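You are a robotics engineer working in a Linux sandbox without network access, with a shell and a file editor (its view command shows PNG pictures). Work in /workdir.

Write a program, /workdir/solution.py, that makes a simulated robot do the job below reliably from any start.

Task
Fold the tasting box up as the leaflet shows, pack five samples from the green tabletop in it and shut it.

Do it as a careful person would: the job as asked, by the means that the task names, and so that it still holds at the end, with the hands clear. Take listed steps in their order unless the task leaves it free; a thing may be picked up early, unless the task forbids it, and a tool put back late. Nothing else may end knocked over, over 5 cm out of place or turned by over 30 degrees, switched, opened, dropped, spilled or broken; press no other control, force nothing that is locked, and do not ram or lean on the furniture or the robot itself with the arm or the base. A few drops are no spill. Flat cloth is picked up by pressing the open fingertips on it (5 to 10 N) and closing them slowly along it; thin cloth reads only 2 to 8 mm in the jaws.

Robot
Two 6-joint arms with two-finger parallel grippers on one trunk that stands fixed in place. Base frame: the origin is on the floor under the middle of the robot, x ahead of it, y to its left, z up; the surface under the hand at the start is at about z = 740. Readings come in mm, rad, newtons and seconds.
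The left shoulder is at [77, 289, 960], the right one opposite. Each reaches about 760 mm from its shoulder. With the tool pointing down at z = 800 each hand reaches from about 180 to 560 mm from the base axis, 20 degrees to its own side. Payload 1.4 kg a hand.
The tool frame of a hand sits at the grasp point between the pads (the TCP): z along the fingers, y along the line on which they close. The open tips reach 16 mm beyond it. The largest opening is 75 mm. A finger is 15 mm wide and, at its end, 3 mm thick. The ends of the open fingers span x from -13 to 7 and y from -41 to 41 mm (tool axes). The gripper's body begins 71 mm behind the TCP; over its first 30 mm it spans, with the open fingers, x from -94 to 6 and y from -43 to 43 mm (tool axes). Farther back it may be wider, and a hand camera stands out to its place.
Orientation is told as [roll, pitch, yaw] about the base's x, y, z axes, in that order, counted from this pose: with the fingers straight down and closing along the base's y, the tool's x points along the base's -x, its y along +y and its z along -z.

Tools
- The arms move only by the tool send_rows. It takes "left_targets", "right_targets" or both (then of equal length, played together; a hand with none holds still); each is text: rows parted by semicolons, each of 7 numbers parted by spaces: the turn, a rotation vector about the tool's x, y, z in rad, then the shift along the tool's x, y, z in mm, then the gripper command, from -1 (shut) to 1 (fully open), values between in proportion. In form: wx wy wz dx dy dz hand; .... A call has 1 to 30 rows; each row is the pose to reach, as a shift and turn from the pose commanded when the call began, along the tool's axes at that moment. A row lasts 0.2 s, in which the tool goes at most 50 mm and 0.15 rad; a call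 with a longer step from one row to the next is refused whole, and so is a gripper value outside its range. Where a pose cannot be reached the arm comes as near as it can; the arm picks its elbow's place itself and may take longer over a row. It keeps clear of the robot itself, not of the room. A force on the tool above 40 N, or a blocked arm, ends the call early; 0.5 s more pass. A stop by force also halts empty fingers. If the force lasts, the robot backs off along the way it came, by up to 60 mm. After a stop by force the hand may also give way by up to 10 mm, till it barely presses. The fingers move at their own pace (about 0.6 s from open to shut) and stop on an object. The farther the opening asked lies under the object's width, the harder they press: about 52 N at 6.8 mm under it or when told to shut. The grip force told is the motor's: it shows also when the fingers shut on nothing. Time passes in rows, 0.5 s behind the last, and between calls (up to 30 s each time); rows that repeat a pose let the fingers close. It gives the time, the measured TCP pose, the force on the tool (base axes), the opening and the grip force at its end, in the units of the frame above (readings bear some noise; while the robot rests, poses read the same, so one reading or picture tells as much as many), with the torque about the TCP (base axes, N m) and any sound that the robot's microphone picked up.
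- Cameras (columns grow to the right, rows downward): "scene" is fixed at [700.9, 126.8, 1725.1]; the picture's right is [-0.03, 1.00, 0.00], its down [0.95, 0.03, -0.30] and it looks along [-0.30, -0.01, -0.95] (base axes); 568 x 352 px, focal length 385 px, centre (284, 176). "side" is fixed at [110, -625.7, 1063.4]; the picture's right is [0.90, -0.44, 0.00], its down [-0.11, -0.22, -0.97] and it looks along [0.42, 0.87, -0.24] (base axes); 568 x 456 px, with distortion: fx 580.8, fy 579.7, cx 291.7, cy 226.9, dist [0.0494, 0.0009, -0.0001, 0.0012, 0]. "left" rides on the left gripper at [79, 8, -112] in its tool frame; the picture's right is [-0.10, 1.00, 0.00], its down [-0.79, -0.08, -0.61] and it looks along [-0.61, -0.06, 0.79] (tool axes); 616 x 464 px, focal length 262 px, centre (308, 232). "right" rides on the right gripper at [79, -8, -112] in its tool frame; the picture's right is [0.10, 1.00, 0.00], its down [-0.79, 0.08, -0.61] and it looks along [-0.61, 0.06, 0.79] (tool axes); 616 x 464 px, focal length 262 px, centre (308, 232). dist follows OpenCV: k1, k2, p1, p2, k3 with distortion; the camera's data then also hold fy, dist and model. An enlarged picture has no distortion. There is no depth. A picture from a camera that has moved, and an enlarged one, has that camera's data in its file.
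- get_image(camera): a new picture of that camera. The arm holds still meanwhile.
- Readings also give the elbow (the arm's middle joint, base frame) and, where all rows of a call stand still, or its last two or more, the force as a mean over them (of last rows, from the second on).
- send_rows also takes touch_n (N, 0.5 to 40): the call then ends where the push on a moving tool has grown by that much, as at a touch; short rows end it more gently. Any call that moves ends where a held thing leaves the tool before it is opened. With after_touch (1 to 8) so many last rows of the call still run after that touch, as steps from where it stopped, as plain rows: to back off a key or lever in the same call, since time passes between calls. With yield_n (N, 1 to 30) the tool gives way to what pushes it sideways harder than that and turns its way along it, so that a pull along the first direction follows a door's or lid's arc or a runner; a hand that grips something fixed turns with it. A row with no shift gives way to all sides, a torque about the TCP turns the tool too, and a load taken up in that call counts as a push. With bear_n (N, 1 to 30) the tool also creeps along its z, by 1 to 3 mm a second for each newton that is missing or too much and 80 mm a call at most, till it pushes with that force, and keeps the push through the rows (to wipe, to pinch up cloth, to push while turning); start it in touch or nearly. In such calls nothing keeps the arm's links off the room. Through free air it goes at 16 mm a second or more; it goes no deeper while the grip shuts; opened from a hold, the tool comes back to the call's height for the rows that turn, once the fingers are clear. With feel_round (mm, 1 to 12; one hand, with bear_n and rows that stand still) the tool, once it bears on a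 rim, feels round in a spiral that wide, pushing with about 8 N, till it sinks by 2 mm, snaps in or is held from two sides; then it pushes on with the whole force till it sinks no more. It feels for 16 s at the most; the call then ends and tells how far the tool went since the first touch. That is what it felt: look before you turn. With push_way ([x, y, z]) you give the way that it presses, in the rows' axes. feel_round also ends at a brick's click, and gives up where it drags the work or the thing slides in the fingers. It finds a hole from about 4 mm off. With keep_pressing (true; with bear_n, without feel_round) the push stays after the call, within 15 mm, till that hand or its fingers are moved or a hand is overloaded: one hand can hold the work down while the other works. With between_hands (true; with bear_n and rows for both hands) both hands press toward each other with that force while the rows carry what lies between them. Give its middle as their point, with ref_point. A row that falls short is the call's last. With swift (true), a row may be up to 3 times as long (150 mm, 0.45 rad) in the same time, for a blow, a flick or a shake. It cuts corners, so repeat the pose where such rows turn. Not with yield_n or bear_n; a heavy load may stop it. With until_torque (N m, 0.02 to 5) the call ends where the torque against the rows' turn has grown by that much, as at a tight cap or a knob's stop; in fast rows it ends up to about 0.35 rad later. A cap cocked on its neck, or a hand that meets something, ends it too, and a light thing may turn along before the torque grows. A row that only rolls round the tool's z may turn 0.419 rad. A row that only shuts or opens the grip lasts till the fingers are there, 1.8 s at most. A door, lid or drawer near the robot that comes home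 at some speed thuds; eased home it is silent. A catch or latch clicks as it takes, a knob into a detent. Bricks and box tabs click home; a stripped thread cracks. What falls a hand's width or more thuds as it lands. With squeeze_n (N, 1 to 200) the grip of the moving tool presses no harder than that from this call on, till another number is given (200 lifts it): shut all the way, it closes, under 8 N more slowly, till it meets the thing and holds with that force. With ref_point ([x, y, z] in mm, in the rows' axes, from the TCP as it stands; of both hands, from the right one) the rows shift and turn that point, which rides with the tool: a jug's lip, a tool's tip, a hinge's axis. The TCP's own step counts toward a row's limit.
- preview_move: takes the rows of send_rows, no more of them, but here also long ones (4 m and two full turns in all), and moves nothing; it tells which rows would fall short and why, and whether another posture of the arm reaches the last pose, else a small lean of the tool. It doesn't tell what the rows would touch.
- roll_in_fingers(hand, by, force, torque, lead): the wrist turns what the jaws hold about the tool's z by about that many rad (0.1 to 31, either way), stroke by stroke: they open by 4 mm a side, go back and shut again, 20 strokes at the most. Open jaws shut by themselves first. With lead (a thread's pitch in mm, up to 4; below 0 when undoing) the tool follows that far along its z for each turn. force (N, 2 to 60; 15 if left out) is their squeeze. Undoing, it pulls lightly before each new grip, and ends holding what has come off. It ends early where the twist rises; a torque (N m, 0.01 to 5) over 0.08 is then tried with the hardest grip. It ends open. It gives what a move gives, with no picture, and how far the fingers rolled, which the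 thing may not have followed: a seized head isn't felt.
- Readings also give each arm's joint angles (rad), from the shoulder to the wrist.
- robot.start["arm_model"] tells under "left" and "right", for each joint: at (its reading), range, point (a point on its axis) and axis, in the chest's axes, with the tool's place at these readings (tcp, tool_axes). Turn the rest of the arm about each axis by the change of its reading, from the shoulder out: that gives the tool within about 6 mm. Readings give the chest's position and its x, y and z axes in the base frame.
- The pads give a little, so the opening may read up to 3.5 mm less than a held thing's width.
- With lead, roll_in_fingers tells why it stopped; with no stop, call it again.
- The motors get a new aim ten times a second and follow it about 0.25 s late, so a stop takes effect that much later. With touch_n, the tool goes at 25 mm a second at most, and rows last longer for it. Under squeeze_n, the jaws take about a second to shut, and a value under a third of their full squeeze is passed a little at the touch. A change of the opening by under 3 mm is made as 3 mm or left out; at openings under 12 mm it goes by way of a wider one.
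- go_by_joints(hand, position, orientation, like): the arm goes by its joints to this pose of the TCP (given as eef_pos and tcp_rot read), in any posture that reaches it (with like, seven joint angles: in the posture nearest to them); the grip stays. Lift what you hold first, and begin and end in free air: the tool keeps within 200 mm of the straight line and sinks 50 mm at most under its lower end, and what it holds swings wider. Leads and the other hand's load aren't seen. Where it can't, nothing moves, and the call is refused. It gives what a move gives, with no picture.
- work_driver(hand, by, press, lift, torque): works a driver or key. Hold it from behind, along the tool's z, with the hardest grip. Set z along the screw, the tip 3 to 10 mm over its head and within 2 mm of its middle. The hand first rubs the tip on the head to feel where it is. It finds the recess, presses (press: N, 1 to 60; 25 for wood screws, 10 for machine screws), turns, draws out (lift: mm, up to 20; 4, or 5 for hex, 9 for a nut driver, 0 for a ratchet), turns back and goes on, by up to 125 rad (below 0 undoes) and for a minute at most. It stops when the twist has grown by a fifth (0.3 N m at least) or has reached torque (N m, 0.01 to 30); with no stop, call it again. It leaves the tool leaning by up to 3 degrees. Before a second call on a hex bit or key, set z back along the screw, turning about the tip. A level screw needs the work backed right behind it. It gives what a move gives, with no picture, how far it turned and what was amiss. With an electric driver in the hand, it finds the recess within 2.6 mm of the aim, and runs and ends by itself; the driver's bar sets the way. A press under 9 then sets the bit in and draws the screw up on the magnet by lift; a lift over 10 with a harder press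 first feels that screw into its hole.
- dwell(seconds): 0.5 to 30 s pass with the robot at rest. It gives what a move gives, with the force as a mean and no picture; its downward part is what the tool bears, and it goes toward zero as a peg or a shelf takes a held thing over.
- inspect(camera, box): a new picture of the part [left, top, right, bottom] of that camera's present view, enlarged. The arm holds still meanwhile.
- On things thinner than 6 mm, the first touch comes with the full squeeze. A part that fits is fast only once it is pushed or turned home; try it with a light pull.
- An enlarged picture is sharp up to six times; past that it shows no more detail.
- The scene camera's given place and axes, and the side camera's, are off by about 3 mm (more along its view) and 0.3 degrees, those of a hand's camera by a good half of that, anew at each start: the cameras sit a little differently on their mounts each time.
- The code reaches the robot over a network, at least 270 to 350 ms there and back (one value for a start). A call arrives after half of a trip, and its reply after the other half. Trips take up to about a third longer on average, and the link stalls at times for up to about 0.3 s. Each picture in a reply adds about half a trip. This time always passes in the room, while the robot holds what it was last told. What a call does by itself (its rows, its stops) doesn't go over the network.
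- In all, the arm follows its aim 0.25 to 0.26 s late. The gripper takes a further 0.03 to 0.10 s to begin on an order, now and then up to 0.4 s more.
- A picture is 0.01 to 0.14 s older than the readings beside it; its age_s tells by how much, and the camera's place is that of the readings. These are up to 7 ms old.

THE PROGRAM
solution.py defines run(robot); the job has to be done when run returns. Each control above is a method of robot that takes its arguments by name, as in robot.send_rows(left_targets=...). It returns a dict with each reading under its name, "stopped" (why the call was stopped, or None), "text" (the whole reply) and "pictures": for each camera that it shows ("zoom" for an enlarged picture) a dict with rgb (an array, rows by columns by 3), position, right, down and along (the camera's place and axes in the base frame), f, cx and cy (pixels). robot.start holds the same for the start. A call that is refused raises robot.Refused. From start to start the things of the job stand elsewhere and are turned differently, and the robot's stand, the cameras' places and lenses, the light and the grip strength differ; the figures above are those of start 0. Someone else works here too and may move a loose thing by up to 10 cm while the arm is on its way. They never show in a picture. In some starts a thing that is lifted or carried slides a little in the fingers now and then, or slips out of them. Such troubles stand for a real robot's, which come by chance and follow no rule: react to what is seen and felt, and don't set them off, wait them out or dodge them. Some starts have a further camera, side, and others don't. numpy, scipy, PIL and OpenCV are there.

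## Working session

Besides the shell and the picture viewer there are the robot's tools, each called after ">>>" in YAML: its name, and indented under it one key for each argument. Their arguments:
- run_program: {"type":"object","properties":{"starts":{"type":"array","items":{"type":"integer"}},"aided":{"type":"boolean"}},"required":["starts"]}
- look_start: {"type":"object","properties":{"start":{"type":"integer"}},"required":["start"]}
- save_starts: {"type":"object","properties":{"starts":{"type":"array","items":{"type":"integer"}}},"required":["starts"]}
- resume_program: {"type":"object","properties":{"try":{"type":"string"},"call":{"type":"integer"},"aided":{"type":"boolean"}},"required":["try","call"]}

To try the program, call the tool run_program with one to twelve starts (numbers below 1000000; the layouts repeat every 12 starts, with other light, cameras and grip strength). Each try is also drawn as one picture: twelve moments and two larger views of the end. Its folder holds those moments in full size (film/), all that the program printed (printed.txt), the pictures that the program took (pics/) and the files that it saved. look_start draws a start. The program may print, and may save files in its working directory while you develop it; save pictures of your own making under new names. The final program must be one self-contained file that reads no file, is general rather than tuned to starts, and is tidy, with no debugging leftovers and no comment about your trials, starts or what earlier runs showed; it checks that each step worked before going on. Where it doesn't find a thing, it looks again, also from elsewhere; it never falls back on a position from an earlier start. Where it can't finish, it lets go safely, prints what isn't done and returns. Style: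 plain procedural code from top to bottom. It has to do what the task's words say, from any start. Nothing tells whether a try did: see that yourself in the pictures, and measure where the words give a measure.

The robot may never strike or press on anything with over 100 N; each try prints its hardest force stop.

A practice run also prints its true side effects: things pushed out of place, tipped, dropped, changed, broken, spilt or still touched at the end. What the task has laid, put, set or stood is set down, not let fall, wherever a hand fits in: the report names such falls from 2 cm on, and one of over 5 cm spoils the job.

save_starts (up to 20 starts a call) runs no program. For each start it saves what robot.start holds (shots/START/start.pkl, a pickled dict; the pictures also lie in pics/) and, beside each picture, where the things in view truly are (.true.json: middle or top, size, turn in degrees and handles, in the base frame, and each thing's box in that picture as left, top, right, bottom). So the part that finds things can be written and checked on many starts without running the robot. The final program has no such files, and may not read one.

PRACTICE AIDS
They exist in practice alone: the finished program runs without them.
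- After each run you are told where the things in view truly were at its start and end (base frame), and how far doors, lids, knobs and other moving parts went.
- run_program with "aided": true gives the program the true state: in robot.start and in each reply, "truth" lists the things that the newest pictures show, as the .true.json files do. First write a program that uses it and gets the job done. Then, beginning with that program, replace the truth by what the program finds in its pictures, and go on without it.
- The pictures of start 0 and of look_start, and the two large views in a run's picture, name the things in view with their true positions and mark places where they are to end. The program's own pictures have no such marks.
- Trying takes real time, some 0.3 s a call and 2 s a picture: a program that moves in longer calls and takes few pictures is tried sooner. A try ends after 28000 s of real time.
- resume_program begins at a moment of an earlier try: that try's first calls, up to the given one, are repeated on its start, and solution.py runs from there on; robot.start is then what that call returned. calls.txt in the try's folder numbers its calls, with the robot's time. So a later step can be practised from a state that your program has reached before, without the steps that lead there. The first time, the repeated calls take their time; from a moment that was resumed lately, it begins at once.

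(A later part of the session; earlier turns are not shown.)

>>> run_program:
  starts: [25,26,27,28,29,30,31,32,33,34,35,36]
  aided: true

```text
start 25: the program ran to its end; ended at 1686 s after 748 calls; force stops 1, the hardest at 40 N; side effects: tb sample2 was dropped, not set down; sample was let fall 6 cm into its place; picture: runs/062_start25/film.png
truly, at the start (base frame, mm): tasting box middle [448.0, 135.0, 741.0], turned 7.0 degrees; sample middle [459.0, -127.0, 751.0], turned -95.0 degrees; tasting box inside top [448.0, 137.0, 743.0], turned 7.0 degrees; sample middle [586.0, -145.0, 751.0], turned -96.0 degrees; sample middle [337.0, -111.0, 751.0], turned -96.0 degrees; sample middle [277.0, -69.0, 751.0], turned -82.0 degrees; sample middle [523.0, -116.0, 751.0], turned -88.0 degrees; tasting box left side middle [327.0, 120.0, 741.0], turned to -0.0 degrees (shut 90.0, open 0.0); tasting box left back ear middle [314.0, 221.0, 741.0], turned to 0.0 degrees (shut 90.0, open 0.0); tasting box left front ear middle [340.0, 18.0, 741.0], turned to -0.0 degrees (shut 90.0, open 0.0); tasting box back wall middle [435.0, 237.0, 741.0], turned to 0.0 degrees (shut 90.0, open 0.0); tasting box front wall middle [461.0, 34.0, 741.0], turned to -0.0 degrees (shut 90.0, open 0.0); tasting box left lid wing middle [312.0, 322.0, 741.0], turned to 0.0 degrees (shut 90.0, open 0.0); tasting box wall top middle [464.0, 5.0, 741.0], turned to 0.0 degrees (shut 90.0, open 0.0); tasting box inner wall middle [468.0, -23.0, 741.0], turned to 0.0 degrees (shut 90.0, open 0.0); tasting box lid middle [423.0, 333.0, 741.0], turned to 0.0 degrees (shut 90.0, open 0.0)
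truly, at the end (base frame, mm): tasting box middle [420.0, 83.0, 741.0], turned 0.0 degrees; sample middle [484.0, 81.0, 754.0], turned -89.0 degrees; tasting box inside top [420.0, 85.0, 743.0], turned 0.0 degrees; sample middle [430.0, 86.0, 754.0], turned -91.0 degrees; sample middle [460.0, 88.0, 755.0], turned -88.0 degrees; sample middle [434.0, 92.0, 776.0], turned -81.0 degrees; sample middle [393.0, 80.0, 754.0], turned -89.0 degrees; tasting box wall top middle [420.0, 10.0, 793.0], turned to 80.6 degrees (shut 90.0, open 0.0); tasting box left side middle [323.0, 84.0, 767.0], turned to 89.3 degrees (shut 90.0, open 0.0); tasting box left front ear middle [352.0, 10.0, 767.0], turned to 89.6 degrees (shut 90.0, open 0.0); tasting box inner wall middle [420.0, 13.0, 769.0], turned to 98.5 degrees (shut 90.0, open 0.0); tasting box front wall middle [420.0, 6.0, 767.0], turned to 89.5 degrees (shut 90.0, open 0.0); tasting box left back ear middle [352.0, 158.0, 767.0], turned to 88.0 degrees (shut 90.0, open 0.0); tasting box left lid wing middle [329.0, 247.0, 835.0], turned to 89.2 degrees (shut 90.0, open 0.0); tasting box back wall middle [420.0, 180.0, 758.0], turned to 38.8 degrees (shut 90.0, open 0.0); tasting box right front ear middle [487.0, 9.0, 768.0], turned to 89.6 degrees (shut 90.0, open 0.0)
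truly, parts that move: tasting box left side turns from 90 (shut) to 0 (open) degrees: -0 at the start, -0 to 134.2 on the way, 89.3 at the end; tasting box left back ear turns from 90 (shut) to 0 (open) degrees: 0 at the start, -0.3 to 148.4 on the way, 88 at the end; tasting box left front ear turns from 90 (shut) to 0 (open) degrees: -0 at the start, -1.2 to 146.4 on the way, 89.6 at the end; tasting box back wall turns from 90 (shut) to 0 (open) degrees: 0 at the start, -1.3 to 42.9 on the way, 38.8 at the end; tasting box front wall turns from 90 (shut) to 0 (open) degrees: -0 at the start, -2.4 to 90.4 on the way, 89.5 at the end; tasting box left lid wing turns from 90 (shut) to 0 (open) degrees: 0 at the start, 0 to 149.9 on the way, 89.2 at the end; tasting box wall top turns from 90 (shut) to 0 (open) degrees: 0 at the start, -0.1 to 92.1 on the way, 80.6 at the end; tasting box inner wall turns from 90 (shut) to 0 (open) degrees: 0 at the start, 0 to 102.6 on the way, 98.5 at the end
raising the sides: stopped in row 20 (left hand): the force on the tool passed its limit at 40 N (the readings are from after the stop); the commanded pose is now the measured one; looking again
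STAGED 0 A sample was missed or has slipped; looking again
packing the samples: there is no free way for a sample; looking again
packing the samples: the right hand cannot reach there; looking again
packing the samples: stopped in row 9 (right hand): the arm was blocked; the commanded pose is now the measured one; looking again
packing the samples: stopped in row 9 (right hand): the arm was blocked (hand on something outside); the commanded pose is now the measured one; looking again
packing the samples: the right hand cannot reach there; looking again
packing the samples: the right hand cannot reach there; looking again
packing the samples: the right hand cannot reach there; looking again
packing the samples: the right hand cannot reach there; looking again
packing the samples: the right hand cannot reach there; looking again
packing the samples: the right hand cannot reach there; looking again
packing the samples: the right hand cannot reach there; looking again
packing the samples: the right hand cannot reach there; looking again
packing the samples: the right hand cannot reach there; looking again
packing the samples: the right hand cannot reach there; looking again
packing the samples: the right hand cannot reach there; looking again
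packing the samples: the right hand cannot reach there; looking again
packing the samples: the right hand cannot reach there; looking again
STUCK in pack_samples packing the samples rs#70 tei#230 ff#277 rbw#299 fwaf#323 ps#363

start 26: the program ran to its end; ended at 242 s after 101 calls; force stops 0; side effects: none; picture: runs/062_start26/film.png
truly, at the start (base frame, mm): tasting box middle [327.0, 119.0, 741.0], turned 11.0 degrees; sample middle [339.0, -158.0, 751.0], turned -73.0 degrees; tasting box inside top [326.0, 121.0, 743.0], turned 11.0 degrees; sample middle [242.0, -139.0, 751.0], turned -70.0 degrees; sample middle [460.0, -127.0, 751.0], turned -93.0 degrees; sample middle [410.0, -180.0, 751.0], turned -86.0 degrees; sample middle [515.0, -108.0, 751.0], turned -90.0 degrees; tasting box front wall middle [347.0, 19.0, 741.0], turned to -0.0 degrees (shut 90.0, open 0.0); tasting box wall top middle [353.0, -9.0, 741.0], turned to 0.0 degrees (shut 90.0, open 0.0); tasting box inner wall middle [358.0, -37.0, 741.0], turned to 0.0 degrees (shut 90.0, open 0.0); tasting box left side middle [207.0, 95.0, 741.0], turned to -0.0 degrees (shut 90.0, open 0.0); tasting box left front ear middle [227.0, -6.0, 741.0], turned to -0.0 degrees (shut 90.0, open 0.0); salver middle [350.0, -348.0, 750.0], turned -90.0 degrees; tasting box right side middle [446.0, 143.0, 741.0], turned to -0.0 degrees (shut 90.0, open 0.0); tasting box right front ear middle [467.0, 43.0, 741.0], turned to -0.0 degrees (shut 90.0, open 0.0); tasting box back wall middle [306.0, 219.0, 741.0], turned to 0.0 degrees (shut 90.0, open 0.0)
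truly, at the end (base frame, mm): tasting box middle [327.0, 119.0, 741.0], turned 11.0 degrees; sample middle [339.0, -158.0, 751.0], turned -73.0 degrees; tasting box inside top [326.0, 121.0, 743.0], turned 11.0 degrees; sample middle [242.0, -139.0, 751.0], turned -70.0 degrees; sample middle [460.0, -127.0, 751.0], turned -93.0 degrees; sample middle [410.0, -180.0, 751.0], turned -86.0 degrees; sample middle [515.0, -108.0, 751.0], turned -90.0 degrees; tasting box front wall middle [347.0, 19.0, 741.0], turned to -0.0 degrees (shut 90.0, open 0.0); tasting box wall top middle [353.0, -9.0, 741.0], turned to 0.0 degrees (shut 90.0, open 0.0); tasting box left front ear middle [227.0, -6.0, 741.0], turned to -0.0 degrees (shut 90.0, open 0.0); tasting box inner wall middle [358.0, -37.0, 741.0], turned to 0.0 degrees (shut 90.0, open 0.0); tasting box left side middle [207.0, 95.0, 741.0], turned to -0.0 degrees (shut 90.0, open 0.0); salver middle [350.0, -348.0, 750.0], turned -90.0 degrees; tasting box right front ear middle [467.0, 43.0, 741.0], turned to -0.0 degrees (shut 90.0, open 0.0); tasting box right side middle [446.0, 143.0, 741.0], turned to -0.0 degrees (shut 90.0, open 0.0); tasting box back wall middle [306.0, 219.0, 741.0], turned to 0.0 degrees (shut 90.0, open 0.0)
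truly, parts that move: tasting box front wall turns from 90 (shut) to 0 (open) degrees: -0 at the start, -0 to -0 on the way, -0 at the end; tasting box wall top turns from 90 (shut) to 0 (open) degrees: 0 at the start, 0 to 0 on the way, 0 at the end; tasting box inner wall turns from 90 (shut) to 0 (open) degrees: 0 at the start, 0 to 0 on the way, 0 at the end; tasting box left side turns from 90 (shut) to 0 (open) degrees: -0 at the start, -0 to -0 on the way, -0 at the end; tasting box left front ear turns from 90 (shut) to 0 (open) degrees: -0 at the start, -0 to -0 on the way, -0 at the end; tasting box right side turns from 90 (shut) to 0 (open) degrees: -0 at the start, -0 to -0 on the way, -0 at the end; tasting box right front ear turns from 90 (shut) to 0 (open) degrees: -0 at the start, -0 to -0 on the way, -0 at the end; tasting box back wall turns from 90 (shut) to 0 (open) degrees: 0 at the start, 0 to 0 on the way, 0 at the end
a pose was out of reach; taking the step up again
a pose was out of reach; taking the step up again
STUCK in get_ready a pose was out of reach

start 27: the program ran to its end; ended at 1165 s after 470 calls; force stops 1, the hardest at 40 N; side effects: tb sample2 was dropped, not set down; sample was let fall 5 cm into its place; picture: runs/062_start27/film.png
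truly, at the start (base frame, mm): tasting box middle [504.0, 191.0, 741.0], turned 16.0 degrees; sample middle [406.0, -59.0, 751.0], turned -86.0 degrees; tasting box inside top [504.0, 193.0, 743.0], turned 16.0 degrees; sample middle [486.0, -72.0, 751.0], turned -96.0 degrees; sample middle [719.0, 3.0, 751.0], turned -88.0 degrees; sample middle [596.0, -65.0, 751.0], turned -109.0 degrees; sample middle [535.0, -68.0, 751.0], turned -94.0 degrees; tasting box left back ear middle [359.0, 255.0, 741.0], turned to 0.0 degrees (shut 90.0, open 0.0); tasting box left side middle [387.0, 157.0, 741.0], turned to -0.0 degrees (shut 90.0, open 0.0); tasting box left lid wing middle [342.0, 355.0, 741.0], turned to 0.0 degrees (shut 90.0, open 0.0); tasting box left front ear middle [415.0, 59.0, 741.0], turned to -0.0 degrees (shut 90.0, open 0.0); tasting box back wall middle [476.0, 289.0, 741.0], turned to 0.0 degrees (shut 90.0, open 0.0); tasting box lid middle [450.0, 383.0, 741.0], turned to 0.0 degrees (shut 90.0, open 0.0); tasting box front wall middle [533.0, 93.0, 741.0], turned to -0.0 degrees (shut 90.0, open 0.0); tasting box wall top middle [540.0, 65.0, 741.0], turned to 0.0 degrees (shut 90.0, open 0.0); tasting box inner wall middle [548.0, 38.0, 741.0], turned to 0.0 degrees (shut 90.0, open 0.0)
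truly, at the end (base frame, mm): tasting box middle [416.0, 93.0, 741.0], turned 0.0 degrees; sample middle [481.0, 90.0, 754.0], turned -92.0 degrees; tasting box inside top [416.0, 95.0, 743.0], turned 0.0 degrees; sample middle [449.0, 109.0, 754.0], turned 95.0 degrees; sample middle [456.0, 105.0, 776.0], turned -87.0 degrees; sample middle [425.0, 95.0, 754.0], turned -85.0 degrees; sample middle [389.0, 96.0, 754.0], turned -90.0 degrees; tasting box lid flap middle [417.0, 323.0, 883.0], turned to 50.5 degrees (shut 90.0, open 0.0); tasting box left lid wing middle [325.0, 257.0, 835.0], turned to 89.6 degrees (shut 90.0, open 0.0); tasting box lid middle [417.0, 266.0, 817.0], turned to -0.7 degrees (shut 90.0, open 0.0); salver middle [500.0, -248.0, 750.0], turned -90.0 degrees; tasting box wall top middle [415.0, 20.0, 793.0], turned to 80.0 degrees (shut 90.0, open 0.0); tasting box left front ear middle [348.0, 20.0, 768.0], turned to 89.6 degrees (shut 90.0, open 0.0); tasting box front wall middle [415.0, 16.0, 767.0], turned to 89.5 degrees (shut 90.0, open 0.0); tasting box inner wall middle [415.0, 24.0, 769.0], turned to 99.0 degrees (shut 90.0, open 0.0); tasting box right front ear middle [483.0, 19.0, 768.0], turned to 89.6 degrees (shut 90.0, open 0.0)
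truly, parts that move: tasting box left back ear turns from 90 (shut) to 0 (open) degrees: 0 at the start, -0.9 to 148 on the way, 87.8 at the end; tasting box left side turns from 90 (shut) to 0 (open) degrees: -0 at the start, -0 to 134.2 on the way, 88.9 at the end; tasting box left lid wing turns from 90 (shut) to 0 (open) degrees: 0 at the start, -3.1 to 150.7 on the way, 89.6 at the end; tasting box left front ear turns from 90 (shut) to 0 (open) degrees: -0 at the start, -0.8 to 146.9 on the way, 89.6 at the end; tasting box back wall turns from 90 (shut) to 0 (open) degrees: 0 at the start, -1.8 to 42 on the way, 38.7 at the end; tasting box lid turns from 90 (shut) to 0 (open) degrees: 0 at the start, -7.9 to 5.7 on the way, -0.7 at the end; tasting box front wall turns from 90 (shut) to 0 (open) degrees: -0 at the start, -4.8 to 90.5 on the way, 89.5 at the end; tasting box wall top turns from 90 (shut) to 0 (open) degrees: 0 at the start, -0.1 to 97.3 on the way, 80 at the end
raising the sides: stopped in row 7 (left hand): the force on the tool passed its limit at 40 N (the readings are from after the stop); the commanded pose is now the measured one; looking again
STAGED 2 A sample was missed or has slipped; looking again
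packing the samples: stopped in row 4 (right hand): the arm was blocked (hand on something outside); the commanded pose is now the measured one; looking again
packing the samples: the sample is not where it was; looking again
packing the samples: there is no free way for a sample; looking again
packing the samples: the right hand cannot reach there; looking again
packing the samples: the right hand cannot reach there; looking again
packing the samples: the right hand cannot reach there; looking again
packing the samples: the right hand cannot reach there; looking again
packing the samples: the right hand cannot reach there; looking again
packing the samples: the right hand cannot reach there; looking again
packing the samples: the right hand cannot reach there; looking again
packing the samples: the right hand cannot reach there; looking again
packing the samples: the right hand cannot reach there; looking again
packing the samples: the right hand cannot reach there; looking again
packing the samples: the right hand cannot reach there; looking again
packing the samples: the right hand cannot reach there; looking again
packing the samples: the right hand cannot reach there; looking again
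packing the samples: the right hand cannot reach there; looking again
STUCK in pack_samples packing the samples rs#68 tei#205 ff#252 rbw#274 fwaf#299 ps#337

start 28: the program ran to its end; ended at 1156 s after 455 calls; force stops 5, the hardest at 40 N; side effects: none; picture: runs/062_start28/film.png
truly, at the start (base frame, mm): tasting box middle [342.0, -18.0, 741.0], turned 6.0 degrees; sample middle [471.0, -257.0, 751.0], turned -91.0 degrees; tasting box inside top [342.0, -16.0, 743.0], turned 6.0 degrees; sample middle [251.0, -246.0, 751.0], turned -72.0 degrees; sample middle [412.0, -264.0, 751.0], turned -92.0 degrees; sample middle [540.0, -306.0, 751.0], turned -108.0 degrees; sample middle [338.0, -270.0, 751.0], turned -101.0 degrees; salver middle [350.0, -448.0, 750.0], turned -90.0 degrees; tasting box left side middle [220.0, -31.0, 741.0], turned to 0.0 degrees (shut 90.0, open 0.0); tasting box left back ear middle [209.0, 70.0, 741.0], turned to 0.0 degrees (shut 90.0, open 0.0); tasting box back wall middle [330.0, 84.0, 741.0], turned to 0.0 degrees (shut 90.0, open 0.0); tasting box left front ear middle [232.0, -133.0, 741.0], turned to -0.0 degrees (shut 90.0, open 0.0); tasting box front wall middle [353.0, -119.0, 741.0], turned to -0.0 degrees (shut 90.0, open 0.0); tasting box wall top middle [357.0, -148.0, 741.0], turned to 0.0 degrees (shut 90.0, open 0.0); tasting box inner wall middle [360.0, -176.0, 741.0], turned to 0.0 degrees (shut 90.0, open 0.0); tasting box right side middle [463.0, -4.0, 741.0], turned to -0.0 degrees (shut 90.0, open 0.0)
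truly, at the end (base frame, mm): tasting box middle [426.0, 73.0, 741.0], turned 1.0 degrees; sample middle [487.0, 80.0, 754.0], turned -90.0 degrees; tasting box inside top [426.0, 75.0, 743.0], turned 1.0 degrees; sample middle [384.0, 45.0, 755.0], turned 168.0 degrees; sample middle [446.0, 86.0, 754.0], turned -93.0 degrees; sample middle [439.0, 81.0, 776.0], turned -83.0 degrees; sample middle [399.0, 85.0, 766.0], turned -86.0 degrees; salver middle [350.0, -448.0, 750.0], turned -90.0 degrees; tasting box left back ear middle [356.0, 145.0, 767.0], turned to 89.4 degrees (shut 90.0, open 0.0); tasting box back wall middle [424.0, 151.0, 767.0], turned to 87.5 degrees (shut 90.0, open 0.0); tasting box right back ear middle [493.0, 149.0, 767.0], turned to 89.6 degrees (shut 90.0, open 0.0)
truly, parts that move: tasting box left side turns from 90 (shut) to 0 (open) degrees: 0 at the start, -0.1 to 134.9 on the way, 89.5 at the end; tasting box left back ear turns from 90 (shut) to 0 (open) degrees: 0 at the start, -1.3 to 148.4 on the way, 89.4 at the end; tasting box back wall turns from 90 (shut) to 0 (open) degrees: 0 at the start, -1.4 to 90.5 on the way, 87.5 at the end; tasting box left front ear turns from 90 (shut) to 0 (open) degrees: -0 at the start, -1.3 to 146.8 on the way, 89.6 at the end; tasting box front wall turns from 90 (shut) to 0 (open) degrees: -0 at the start, -2.7 to 90.5 on the way, 89.5 at the end; tasting box wall top turns from 90 (shut) to 0 (open) degrees: 0 at the start, -0.1 to 98.5 on the way, 80.2 at the end; tasting box inner wall turns from 90 (shut) to 0 (open) degrees: 0 at the start, -0.1 to 110.9 on the way, 99 at the end; tasting box right side turns from 90 (shut) to 0 (open) degrees: -0 at the start, -0 to 134.8 on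 the way, 88.7 at the end
raising the sides: stopped in row 4 (left hand): the force on the tool passed its limit at 40 N (the readings are from after the stop); the commanded pose is now the measured one; looking again
raising the sides: stopped in row 4 (left hand): the force on the tool passed its limit at 40 N (the readings are from after the stop); the commanded pose is now the measured one; looking again
raising the sides: stopped in row 4 (left hand): the force on the tool passed its limit at 40 N (the readings are from after the stop); the commanded pose is now the measured one; looking again
raising the sides: stopped in row 6 (left hand): the force on the tool passed its limit at 40 N (the readings are from after the stop); the commanded pose is now the measured one; looking again
raising the sides: stopped in row 20 (left hand): the force on the tool passed its limit at 40 N (the readings are from after the stop); the commanded pose is now the measured one; looking again
STAGED 2 A sample was missed or has slipped; looking again
reached END rs#68 tei#208 ff#248 rbw#271 fwaf#295 ps#335 sl#434 wall 1884

start 29: the program ran to its end; ended at 1281 s after 510 calls; force stops 0; side effects: tb sample2 was dropped, not set down; sample was let fall 5 cm into its place; sample was let fall 4 cm into its place; picture: runs/062_start29/film.png
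truly, at the start (base frame, mm): tasting box middle [530.0, 31.0, 741.0], turned 20.0 degrees; sample middle [467.0, -202.0, 751.0], turned -81.0 degrees; tasting box inside top [530.0, 32.0, 743.0], turned 20.0 degrees; sample middle [710.0, -226.0, 751.0], turned -119.0 degrees; sample middle [535.0, -242.0, 751.0], turned -89.0 degrees; sample middle [395.0, -220.0, 751.0], turned -100.0 degrees; sample middle [606.0, -278.0, 751.0], turned -116.0 degrees; tasting box left back ear middle [381.0, 86.0, 741.0], turned to 0.0 degrees (shut 90.0, open 0.0); tasting box left side middle [415.0, -10.0, 741.0], turned to -0.0 degrees (shut 90.0, open 0.0); tasting box left lid wing middle [357.0, 184.0, 741.0], turned to 0.0 degrees (shut 90.0, open 0.0); tasting box left front ear middle [450.0, -107.0, 741.0], turned to -0.0 degrees (shut 90.0, open 0.0); tasting box back wall middle [496.0, 127.0, 741.0], turned to 0.0 degrees (shut 90.0, open 0.0); tasting box lid middle [463.0, 219.0, 741.0], turned to 0.0 degrees (shut 90.0, open 0.0); tasting box front wall middle [565.0, -65.0, 741.0], turned to -0.0 degrees (shut 90.0, open 0.0); tasting box lid flap middle [432.0, 306.0, 741.0], turned to -0.0 degrees (shut 90.0, open 0.0); salver middle [500.0, -448.0, 750.0], turned -90.0 degrees
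truly, at the end (base frame, mm): tasting box middle [423.0, 77.0, 741.0], turned -1.0 degrees; sample middle [489.0, 75.0, 754.0], turned -94.0 degrees; tasting box inside top [423.0, 79.0, 743.0], turned -1.0 degrees; sample middle [438.0, 87.0, 754.0], turned -82.0 degrees; sample middle [500.0, 88.0, 777.0], turned -84.0 degrees; sample middle [439.0, 88.0, 776.0], turned -83.0 degrees; sample middle [397.0, 77.0, 754.0], turned -89.0 degrees; salver middle [500.0, -448.0, 750.0], turned -90.0 degrees; tasting box left back ear middle [356.0, 152.0, 767.0], turned to 89.4 degrees (shut 90.0, open 0.0); tasting box back wall middle [424.0, 155.0, 767.0], turned to 87.3 degrees (shut 90.0, open 0.0); tasting box right back ear middle [492.0, 149.0, 767.0], turned to 89.4 degrees (shut 90.0, open 0.0); tasting box left lid wing middle [330.0, 82.0, 777.0], turned to 88.5 degrees (shut 90.0, open 0.0); tasting box left side middle [326.0, 79.0, 767.0], turned to 89.0 degrees (shut 90.0, open 0.0); tasting box lid middle [423.0, 84.0, 796.0], turned to 90.0 degrees (shut 90.0, open 0.0)
truly, parts that move: tasting box left back ear turns from 90 (shut) to 0 (open) degrees: 0 at the start, -1.4 to 147.7 on the way, 89.4 at the end; tasting box left side turns from 90 (shut) to 0 (open) degrees: -0 at the start, -0 to 132.3 on the way, 89 at the end; tasting box left lid wing turns from 90 (shut) to 0 (open) degrees: 0 at the start, 0 to 149.1 on the way, 88.5 at the end; tasting box left front ear turns from 90 (shut) to 0 (open) degrees: -0 at the start, -0.7 to 147 on the way, 89.6 at the end; tasting box back wall turns from 90 (shut) to 0 (open) degrees: 0 at the start, -1.6 to 90.5 on the way, 87.3 at the end; tasting box lid turns from 90 (shut) to 0 (open) degrees: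 0 at the start, -7.7 to 90 on the way, 90 at the end; tasting box front wall turns from 90 (shut) to 0 (open) degrees: -0 at the start, -1.6 to 90.5 on the way, 89.5 at the end; tasting box lid flap turns from 90 (shut) to 0 (open) degrees: -0 at the start, -17.8 to 102.4 on the way, 89.2 at the end
STAGED 0 A sample was missed or has slipped; looking again
packing the samples: there is no free way for a sample; looking again
packing the samples: stopped in row 4 (right hand): the arm was blocked (hand on something outside); the commanded pose is now the measured one; looking again
packing the samples: stopped in row 9 (right hand): the arm was blocked; the commanded pose is now the measured one; looking again
packing the samples: stopped in row 4 (right hand): the arm was blocked (hand on something outside); the commanded pose is now the measured one; looking again
packing the samples: the right hand cannot reach there; looking again
packing the samples: the right hand cannot reach there; looking again
reached END rs#68 tei#164 ff#208 rbw#231 fwaf#253 ps#292 sl#463 wall 1989

start 30: the program ran to its end; ended at 1301 s after 533 calls; force stops 2, the hardest at 40 N; side effects: sample was let fall 3 cm into its place; picture: runs/062_start30/film.png
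truly, at the start (base frame, mm): tasting box middle [487.0, 185.0, 741.0], turned -1.0 degrees; sample middle [570.0, -114.0, 751.0], turned -87.0 degrees; tasting box inside top [487.0, 187.0, 743.0], turned -1.0 degrees; sample middle [435.0, -125.0, 751.0], turned -100.0 degrees; sample middle [355.0, -50.0, 751.0], turned -76.0 degrees; sample middle [646.0, -100.0, 751.0], turned -72.0 degrees; sample middle [509.0, -81.0, 751.0], turned -97.0 degrees; tasting box left side middle [365.0, 188.0, 741.0], turned to -0.0 degrees (shut 90.0, open 0.0); tasting box left back ear middle [367.0, 290.0, 741.0], turned to 0.0 degrees (shut 90.0, open 0.0); tasting box left front ear middle [363.0, 85.0, 741.0], turned to -0.0 degrees (shut 90.0, open 0.0); tasting box back wall middle [489.0, 287.0, 741.0], turned to 0.0 degrees (shut 90.0, open 0.0); tasting box front wall middle [485.0, 83.0, 741.0], turned to -0.0 degrees (shut 90.0, open 0.0); tasting box wall top middle [484.0, 54.0, 741.0], turned to 0.0 degrees (shut 90.0, open 0.0); tasting box left lid wing middle [380.0, 390.0, 741.0], turned to 0.0 degrees (shut 90.0, open 0.0); tasting box inner wall middle [484.0, 26.0, 741.0], turned to 0.0 degrees (shut 90.0, open 0.0); tasting box lid middle [491.0, 384.0, 741.0], turned to 0.0 degrees (shut 90.0, open 0.0)
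truly, at the end (base frame, mm): tasting box middle [425.0, 77.0, 741.0], turned 1.0 degrees; sample middle [489.0, 81.0, 754.0], turned -89.0 degrees; tasting box inside top [425.0, 79.0, 743.0], turned 1.0 degrees; sample middle [441.0, 28.0, 754.0], turned -168.0 degrees; sample middle [459.0, 111.0, 754.0], turned -78.0 degrees; sample middle [436.0, 86.0, 754.0], turned -80.0 degrees; sample middle [399.0, 80.0, 754.0], turned -87.0 degrees; tasting box right side middle [522.0, 79.0, 767.0], turned to 88.7 degrees (shut 90.0, open 0.0); tasting box right front ear middle [495.0, 5.0, 768.0], turned to 89.6 degrees (shut 90.0, open 0.0); tasting box right back ear middle [492.0, 155.0, 768.0], turned to 84.3 degrees (shut 90.0, open 0.0); tasting box right lid wing middle [514.0, 246.0, 832.0], turned to 89.0 degrees (shut 90.0, open 0.0); tasting box wall top middle [427.0, 4.0, 793.0], turned to 80.5 degrees (shut 90.0, open 0.0); box leaflet middle [769.0, 194.0, 873.0], turned -84.0 degrees; tasting box inner wall middle [427.0, 7.0, 769.0], turned to 98.6 degrees (shut 90.0, open 0.0); tasting box front wall middle [427.0, 0.0, 767.0], turned to 89.5 degrees (shut 90.0, open 0.0); tasting box lid flap middle [420.0, 310.0, 877.0], turned to 53.3 degrees (shut 90.0, open 0.0)
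truly, parts that move: tasting box left side turns from 90 (shut) to 0 (open) degrees: -0 at the start, -0 to 128.9 on the way, 89.5 at the end; tasting box left back ear turns from 90 (shut) to 0 (open) degrees: 0 at the start, -2 to 148 on the way, 87.8 at the end; tasting box left front ear turns from 90 (shut) to 0 (open) degrees: -0 at the start, -1 to 146.7 on the way, 89.6 at the end; tasting box back wall turns from 90 (shut) to 0 (open) degrees: 0 at the start, -1.6 to 42.7 on the way, 37.1 at the end; tasting box front wall turns from 90 (shut) to 0 (open) degrees: -0 at the start, -1.6 to 90.5 on the way, 89.5 at the end; tasting box wall top turns from 90 (shut) to 0 (open) degrees: 0 at the start, -0.1 to 91.8 on the way, 80.5 at the end; tasting box left lid wing turns from 90 (shut) to 0 (open) degrees: 0 at the start, 0 to 148.2 on the way, 88 at the end; tasting box inner wall turns from 90 (shut) to 0 (open) degrees: 0 at the start, 0 to 110.1 on the way, 98.6 at the end
raising the sides: stopped in row 22 (left hand): the force on the tool passed its limit at 40 N (the readings are from after the stop); the commanded pose is now the measured one; looking again
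raising the sides: stopped in row 21 (left hand): the force on the tool passed its limit at 40 N (the readings are from after the stop); the commanded pose is now the measured one; looking again
STAGED 2 A sample was missed or has slipped; looking again
packing the samples: the sample is not where it was; looking again
packing the samples: the sample is not where it was; looking again
packing the samples: the sample is not where it was; looking again
packing the samples: the sample is not where it was; looking again
packing the samples: the sample is not where it was; looking again
packing the samples: the right hand cannot reach there; looking again
packing the samples: there is no free way for a sample; looking again
packing the samples: the right hand cannot reach there; looking again
packing the samples: the sample is not where it was; looking again
packing the samples: the sample is not where it was; looking again
packing the samples: the right hand cannot reach there; looking again
STUCK in pack_samples packing the samples rs#68 tei#226 ff#271 rbw#295 fwaf#317 ps#355

start 31: the program ran to its end; ended at 874 s after 315 calls; force stops 0; side effects: none; picture: runs/062_start31/film.png
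truly, at the start (base frame, mm): tasting box middle [348.0, 45.0, 741.0], turned -21.0 degrees; sample middle [540.0, -226.0, 751.0], turned -100.0 degrees; tasting box inside top [349.0, 47.0, 743.0], turned -21.0 degrees; sample middle [423.0, -194.0, 751.0], turned -61.0 degrees; sample middle [256.0, -227.0, 751.0], turned -97.0 degrees; sample middle [516.0, -102.0, 751.0], turned -88.0 degrees; sample middle [323.0, -228.0, 751.0], turned -91.0 degrees; tasting box left side middle [234.0, 88.0, 741.0], turned to -0.0 degrees (shut 90.0, open 0.0); tasting box left front ear middle [198.0, -8.0, 741.0], turned to -0.0 degrees (shut 90.0, open 0.0); tasting box front wall middle [312.0, -51.0, 741.0], turned to -0.0 degrees (shut 90.0, open 0.0); tasting box wall top middle [302.0, -78.0, 741.0], turned to 0.0 degrees (shut 90.0, open 0.0); tasting box left back ear middle [270.0, 183.0, 741.0], turned to 0.0 degrees (shut 90.0, open 0.0); tasting box inner wall middle [292.0, -104.0, 741.0], turned to 0.0 degrees (shut 90.0, open 0.0); tasting box back wall middle [384.0, 141.0, 741.0], turned to 0.0 degrees (shut 90.0, open 0.0); tasting box right side middle [462.0, 2.0, 741.0], turned to -0.0 degrees (shut 90.0, open 0.0); salver middle [350.0, -398.0, 750.0], turned -90.0 degrees
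truly, at the end (base frame, mm): tasting box middle [427.0, 90.0, 741.0], turned 1.0 degrees; sample middle [540.0, -226.0, 751.0], turned -100.0 degrees; tasting box inside top [427.0, 91.0, 743.0], turned 1.0 degrees; sample middle [423.0, -194.0, 751.0], turned -61.0 degrees; sample middle [256.0, -227.0, 751.0], turned -97.0 degrees; sample middle [516.0, -102.0, 751.0], turned -88.0 degrees; sample middle [323.0, -228.0, 751.0], turned -91.0 degrees; tasting box lid flap middle [424.0, 339.0, 870.0], turned to -9.7 degrees (shut 90.0, open 0.0); salver middle [350.0, -398.0, 750.0], turned -90.0 degrees; tasting box left lid wing middle [332.0, 253.0, 834.0], turned to 87.3 degrees (shut 90.0, open 0.0); tasting box lid middle [425.0, 263.0, 817.0], turned to -1.0 degrees (shut 90.0, open 0.0); tasting box right lid wing middle [517.0, 255.0, 834.0], turned to 89.0 degrees (shut 90.0, open 0.0); tasting box left back ear middle [358.0, 163.0, 767.0], turned to 88.2 degrees (shut 90.0, open 0.0); tasting box back wall middle [426.0, 186.0, 757.0], turned to 38.4 degrees (shut 90.0, open 0.0); tasting box right back ear middle [494.0, 166.0, 768.0], turned to 84.5 degrees (shut 90.0, open 0.0); tasting box left side middle [330.0, 88.0, 767.0], turned to 89.5 degrees (shut 90.0, open 0.0)
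truly, parts that move: tasting box left side turns from 90 (shut) to 0 (open) degrees: -0 at the start, -0 to 134.8 on the way, 89.5 at the end; tasting box left front ear turns from 90 (shut) to 0 (open) degrees: -0 at the start, -1.1 to 146.6 on the way, 89.6 at the end; tasting box front wall turns from 90 (shut) to 0 (open) degrees: -0 at the start, -1.3 to 90.5 on the way, 89.5 at the end; tasting box wall top turns from 90 (shut) to 0 (open) degrees: 0 at the start, -0.1 to 98.3 on the way, 79.2 at the end; tasting box left back ear turns from 90 (shut) to 0 (open) degrees: 0 at the start, -1.1 to 148.5 on the way, 88.2 at the end; tasting box inner wall turns from 90 (shut) to 0 (open) degrees: 0 at the start, 0 to 110.3 on the way, 99.9 at the end; tasting box back wall turns from 90 (shut) to 0 (open) degrees: 0 at the start, -1.2 to 42 on the way, 38.4 at the end; tasting box right side turns from 90 (shut) to 0 (open) degrees: -0 at the start, -0 to 137.1 on the way, 88.7 at the end
STUCK in fold_wings_and_flap the box was lost from sight rs#67 tei#190 ff#234 rbw#257 fwaf#279

start 32: the program ran to its end; ended at 106 s after 38 calls; force stops 0; side effects: none; picture: runs/062_start32/film.png
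truly, at the start (base frame, mm): tasting box middle [470.0, 35.0, 742.0], turned -5.0 degrees; sample middle [316.0, -150.0, 751.0], turned -101.0 degrees; tasting box inside top [470.0, 36.0, 743.0], turned -5.0 degrees; sample middle [394.0, -260.0, 751.0], turned -84.0 degrees; sample middle [510.0, -228.0, 751.0], turned -93.0 degrees; sample middle [577.0, -328.0, 751.0], turned -118.0 degrees; sample middle [462.0, -241.0, 751.0], turned -93.0 degrees; tasting box left side middle [348.0, 45.0, 742.0], turned to 0.0 degrees (shut 90.0, open 0.0); tasting box left front ear middle [340.0, -57.0, 741.0], turned to 0.0 degrees (shut 90.0, open 0.0); tasting box left back ear middle [357.0, 146.0, 742.0], turned to 0.0 degrees (shut 90.0, open 0.0); tasting box inner wall middle [456.0, -124.0, 741.0], turned to 0.0 degrees (shut 90.0, open 0.0); tasting box wall top middle [459.0, -96.0, 741.0], turned to 0.0 degrees (shut 90.0, open 0.0); tasting box front wall middle [461.0, -67.0, 741.0], turned to 0.0 degrees (shut 90.0, open 0.0); tasting box back wall middle [479.0, 136.0, 742.0], turned to -0.0 degrees (shut 90.0, open 0.0); salver middle [400.0, -448.0, 750.0], turned -90.0 degrees; tasting box left lid wing middle [376.0, 246.0, 742.0], turned to 0.0 degrees (shut 90.0, open 0.0)
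truly, at the end (base frame, mm): tasting box middle [470.0, 35.0, 742.0], turned -5.0 degrees; sample middle [316.0, -150.0, 751.0], turned -101.0 degrees; tasting box inside top [470.0, 36.0, 743.0], turned -5.0 degrees; sample middle [394.0, -260.0, 751.0], turned -84.0 degrees; sample middle [510.0, -228.0, 751.0], turned -93.0 degrees; sample middle [577.0, -328.0, 751.0], turned -118.0 degrees; sample middle [462.0, -241.0, 751.0], turned -93.0 degrees; salver middle [400.0, -448.0, 750.0], turned -90.0 degrees; tasting box left lid wing middle [376.0, 246.0, 742.0], turned to 0.0 degrees (shut 90.0, open 0.0); tasting box lid flap middle [495.0, 325.0, 741.0], turned to -0.0 degrees (shut 90.0, open 0.0); tasting box lid middle [487.0, 233.0, 742.0], turned to -0.0 degrees (shut 90.0, open 0.0); tasting box left back ear middle [357.0, 146.0, 742.0], turned to 0.0 degrees (shut 90.0, open 0.0); tasting box inner wall middle [456.0, -124.0, 741.0], turned to 0.0 degrees (shut 90.0, open 0.0); tasting box back wall middle [479.0, 136.0, 742.0], turned to -0.0 degrees (shut 90.0, open 0.0); tasting box left front ear middle [340.0, -57.0, 741.0], turned to 0.0 degrees (shut 90.0, open 0.0); tasting box right lid wing middle [598.0, 227.0, 742.0], turned to 0.0 degrees (shut 90.0, open 0.0)
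truly, parts that move: tasting box left side turns from 90 (shut) to 0 (open) degrees: 0 at the start, 0 to 0 on the way, 0 at the end; tasting box left front ear turns from 90 (shut) to 0 (open) degrees: 0 at the start, 0 to 0 on the way, 0 at the end; tasting box left back ear turns from 90 (shut) to 0 (open) degrees: 0 at the start, 0 to 0 on the way, 0 at the end; tasting box inner wall turns from 90 (shut) to 0 (open) degrees: 0 at the start, 0 to 0 on the way, 0 at the end; tasting box wall top turns from 90 (shut) to 0 (open) degrees: 0 at the start, 0 to 0 on the way, 0 at the end; tasting box front wall turns from 90 (shut) to 0 (open) degrees: 0 at the start, 0 to 0 on the way, 0 at the end; tasting box back wall turns from 90 (shut) to 0 (open) degrees: -0 at the start, -0 to -0 on the way, -0 at the end; tasting box left lid wing turns from 90 (shut) to 0 (open) degrees: 0 at the start, 0 to 0 on the way, 0 at the end
STUCK in get_ready the blank was not found

start 33: the program ran to its end; ended at 26 s after 6 calls; force stops 0; side effects: none; picture: runs/062_start33/film.png
truly, at the start (base frame, mm): tasting box middle [452.0, 96.0, 741.0], turned 17.0 degrees; sample middle [503.0, -174.0, 751.0], turned -99.0 degrees; tasting box inside top [452.0, 98.0, 743.0], turned 17.0 degrees; sample middle [431.0, -176.0, 751.0], turned -74.0 degrees; sample middle [619.0, -237.0, 751.0], turned -87.0 degrees; sample middle [330.0, -149.0, 751.0], turned -96.0 degrees; sample middle [573.0, -230.0, 751.0], turned -91.0 degrees; tasting box left side middle [335.0, 61.0, 741.0], turned to -0.0 degrees (shut 90.0, open 0.0); tasting box left back ear middle [306.0, 158.0, 741.0], turned to 0.0 degrees (shut 90.0, open 0.0); tasting box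 left front ear middle [365.0, -37.0, 741.0], turned to -0.0 degrees (shut 90.0, open 0.0); salver middle [450.0, -398.0, 750.0], turned -90.0 degrees; tasting box left lid wing middle [286.0, 257.0, 741.0], turned to 0.0 degrees (shut 90.0, open 0.0); tasting box back wall middle [422.0, 194.0, 741.0], turned to 0.0 degrees (shut 90.0, open 0.0); tasting box front wall middle [482.0, -1.0, 741.0], turned to -0.0 degrees (shut 90.0, open 0.0); tasting box wall top middle [490.0, -29.0, 741.0], turned to 0.0 degrees (shut 90.0, open 0.0); tasting box inner wall middle [499.0, -56.0, 741.0], turned to 0.0 degrees (shut 90.0, open 0.0)
truly, at the end (base frame, mm): tasting box middle [452.0, 96.0, 741.0], turned 17.0 degrees; sample middle [503.0, -174.0, 751.0], turned -99.0 degrees; tasting box inside top [452.0, 98.0, 743.0], turned 17.0 degrees; sample middle [431.0, -176.0, 751.0], turned -74.0 degrees; sample middle [619.0, -237.0, 751.0], turned -87.0 degrees; sample middle [330.0, -149.0, 751.0], turned -96.0 degrees; sample middle [573.0, -230.0, 751.0], turned -91.0 degrees; tasting box lid flap middle [367.0, 375.0, 741.0], turned to -0.0 degrees (shut 90.0, open 0.0); salver middle [450.0, -398.0, 750.0], turned -90.0 degrees; tasting box left lid wing middle [286.0, 257.0, 741.0], turned to 0.0 degrees (shut 90.0, open 0.0); tasting box lid middle [394.0, 287.0, 741.0], turned to 0.0 degrees (shut 90.0, open 0.0); tasting box right lid wing middle [500.0, 323.0, 741.0], turned to 0.0 degrees (shut 90.0, open 0.0); tasting box left back ear middle [306.0, 158.0, 741.0], turned to 0.0 degrees (shut 90.0, open 0.0); tasting box back wall middle [422.0, 194.0, 741.0], turned to 0.0 degrees (shut 90.0, open 0.0); tasting box right back ear middle [539.0, 229.0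, 741.0], turned to 0.0 degrees (shut 90.0, open 0.0); tasting box left side middle [335.0, 61.0, 741.0], turned to -0.0 degrees (shut 90.0, open 0.0)
truly, parts that move: tasting box left side turns from 90 (shut) to 0 (open) degrees: -0 at the start, -0 to -0 on the way, -0 at the end; tasting box left back ear turns from 90 (shut) to 0 (open) degrees: 0 at the start, 0 to 0 on the way, 0 at the end; tasting box left front ear turns from 90 (shut) to 0 (open) degrees: -0 at the start, -0 to -0 on the way, -0 at the end; tasting box left lid wing turns from 90 (shut) to 0 (open) degrees: 0 at the start, 0 to 0 on the way, 0 at the end; tasting box back wall turns from 90 (shut) to 0 (open) degrees: 0 at the start, 0 to 0 on the way, 0 at the end; tasting box front wall turns from 90 (shut) to 0 (open) degrees: -0 at the start, -0 to -0 on the way, -0 at the end; tasting box wall top turns from 90 (shut) to 0 (open) degrees: 0 at the start, 0 to 0 on the way, 0 at the end; tasting box inner wall turns from 90 (shut) to 0 (open) degrees: 0 at the start, 0 to 0 on the way, 0 at the end
STUCK in get_ready the blank was not found

start 34: the program ran to its end; ended at 1090 s after 437 calls; force stops 2, the hardest at 40 N; side effects: sample was let fall 5 cm into its place; picture: runs/062_start34/film.png
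truly, at the start (base frame, mm): tasting box middle [499.0, 162.0, 741.0], turned 6.0 degrees; sample middle [616.0, -125.0, 751.0], turned -87.0 degrees; tasting box inside top [499.0, 164.0, 743.0], turned 6.0 degrees; sample middle [379.0, -109.0, 751.0], turned -89.0 degrees; sample middle [472.0, -94.0, 751.0], turned -104.0 degrees; sample middle [554.0, -96.0, 751.0], turned -76.0 degrees; sample middle [669.0, -68.0, 751.0], turned -97.0 degrees; tasting box left side middle [378.0, 150.0, 741.0], turned to -0.0 degrees (shut 90.0, open 0.0); tasting box left back ear middle [368.0, 251.0, 741.0], turned to 0.0 degrees (shut 90.0, open 0.0); tasting box left front ear middle [388.0, 48.0, 741.0], turned to -0.0 degrees (shut 90.0, open 0.0); tasting box back wall middle [489.0, 264.0, 741.0], turned to 0.0 degrees (shut 90.0, open 0.0); tasting box left lid wing middle [368.0, 353.0, 741.0], turned to 0.0 degrees (shut 90.0, open 0.0); tasting box front wall middle [509.0, 60.0, 741.0], turned to -0.0 degrees (shut 90.0, open 0.0); tasting box lid middle [479.0, 361.0, 741.0], turned to 0.0 degrees (shut 90.0, open 0.0); tasting box wall top middle [512.0, 32.0, 741.0], turned to 0.0 degrees (shut 90.0, open 0.0); tasting box inner wall middle [515.0, 3.0, 741.0], turned to 0.0 degrees (shut 90.0, open 0.0)
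truly, at the end (base frame, mm): tasting box middle [409.0, 87.0, 741.0], turned -2.0 degrees; sample middle [477.0, 87.0, 754.0], turned -95.0 degrees; tasting box inside top [410.0, 88.0, 743.0], turned -2.0 degrees; sample middle [417.0, 108.0, 754.0], turned 98.0 degrees; sample middle [451.0, 92.0, 755.0], turned -87.0 degrees; sample middle [427.0, 96.0, 776.0], turned -87.0 degrees; sample middle [384.0, 84.0, 754.0], turned -91.0 degrees; tasting box lid flap middle [416.0, 322.0, 875.0], turned to 50.7 degrees (shut 90.0, open 0.0); tasting box left lid wing middle [322.0, 256.0, 831.0], turned to 88.6 degrees (shut 90.0, open 0.0); tasting box wall top middle [408.0, 13.0, 793.0], turned to 80.2 degrees (shut 90.0, open 0.0); tasting box lid middle [414.0, 263.0, 813.0], turned to -1.3 degrees (shut 90.0, open 0.0); tasting box left front ear middle [340.0, 15.0, 767.0], turned to 89.6 degrees (shut 90.0, open 0.0); tasting box front wall middle [407.0, 10.0, 767.0], turned to 89.5 degrees (shut 90.0, open 0.0); tasting box inner wall middle [408.0, 17.0, 769.0], turned to 98.9 degrees (shut 90.0, open 0.0); salver middle [500.0, -298.0, 750.0], turned -90.0 degrees; tasting box right front ear middle [475.0, 11.0, 768.0], turned to 89.6 degrees (shut 90.0, open 0.0)
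truly, parts that move: tasting box left side turns from 90 (shut) to 0 (open) degrees: -0 at the start, -0 to 126.8 on the way, 89.8 at the end; tasting box left back ear turns from 90 (shut) to 0 (open) degrees: 0 at the start, -0.7 to 148.1 on the way, 87.9 at the end; tasting box left front ear turns from 90 (shut) to 0 (open) degrees: -0 at the start, -1 to 146.9 on the way, 89.6 at the end; tasting box back wall turns from 90 (shut) to 0 (open) degrees: 0 at the start, -1.4 to 42.4 on the way, 36.5 at the end; tasting box left lid wing turns from 90 (shut) to 0 (open) degrees: 0 at the start, 0 to 149 on the way, 88.6 at the end; tasting box front wall turns from 90 (shut) to 0 (open) degrees: -0 at the start, -2.7 to 90.5 on the way, 89.5 at the end; tasting box lid turns from 90 (shut) to 0 (open) degrees: 0 at the start, -7.6 to 5.5 on the way, -1.3 at the end; tasting box wall top turns from 90 (shut) to 0 (open) degrees: 0 at the start, -0.1 to 97 on the way, 80.2 at the end
raising the sides: stopped in row 5 (left hand): the force on the tool passed its limit at 40 N (the readings are from after the stop); the commanded pose is now the measured one; looking again
raising the sides: stopped in row 8 (left hand): the force on the tool passed its limit at 40 N (the readings are from after the stop); the commanded pose is now the measured one; looking again
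STAGED 2 A sample was missed or has slipped; looking again
packing the samples: the sample is not where it was; looking again
packing the samples: there is no free way for a sample; looking again
packing the samples: there is no free way for a sample; looking again
packing the samples: the right hand cannot reach there; looking again
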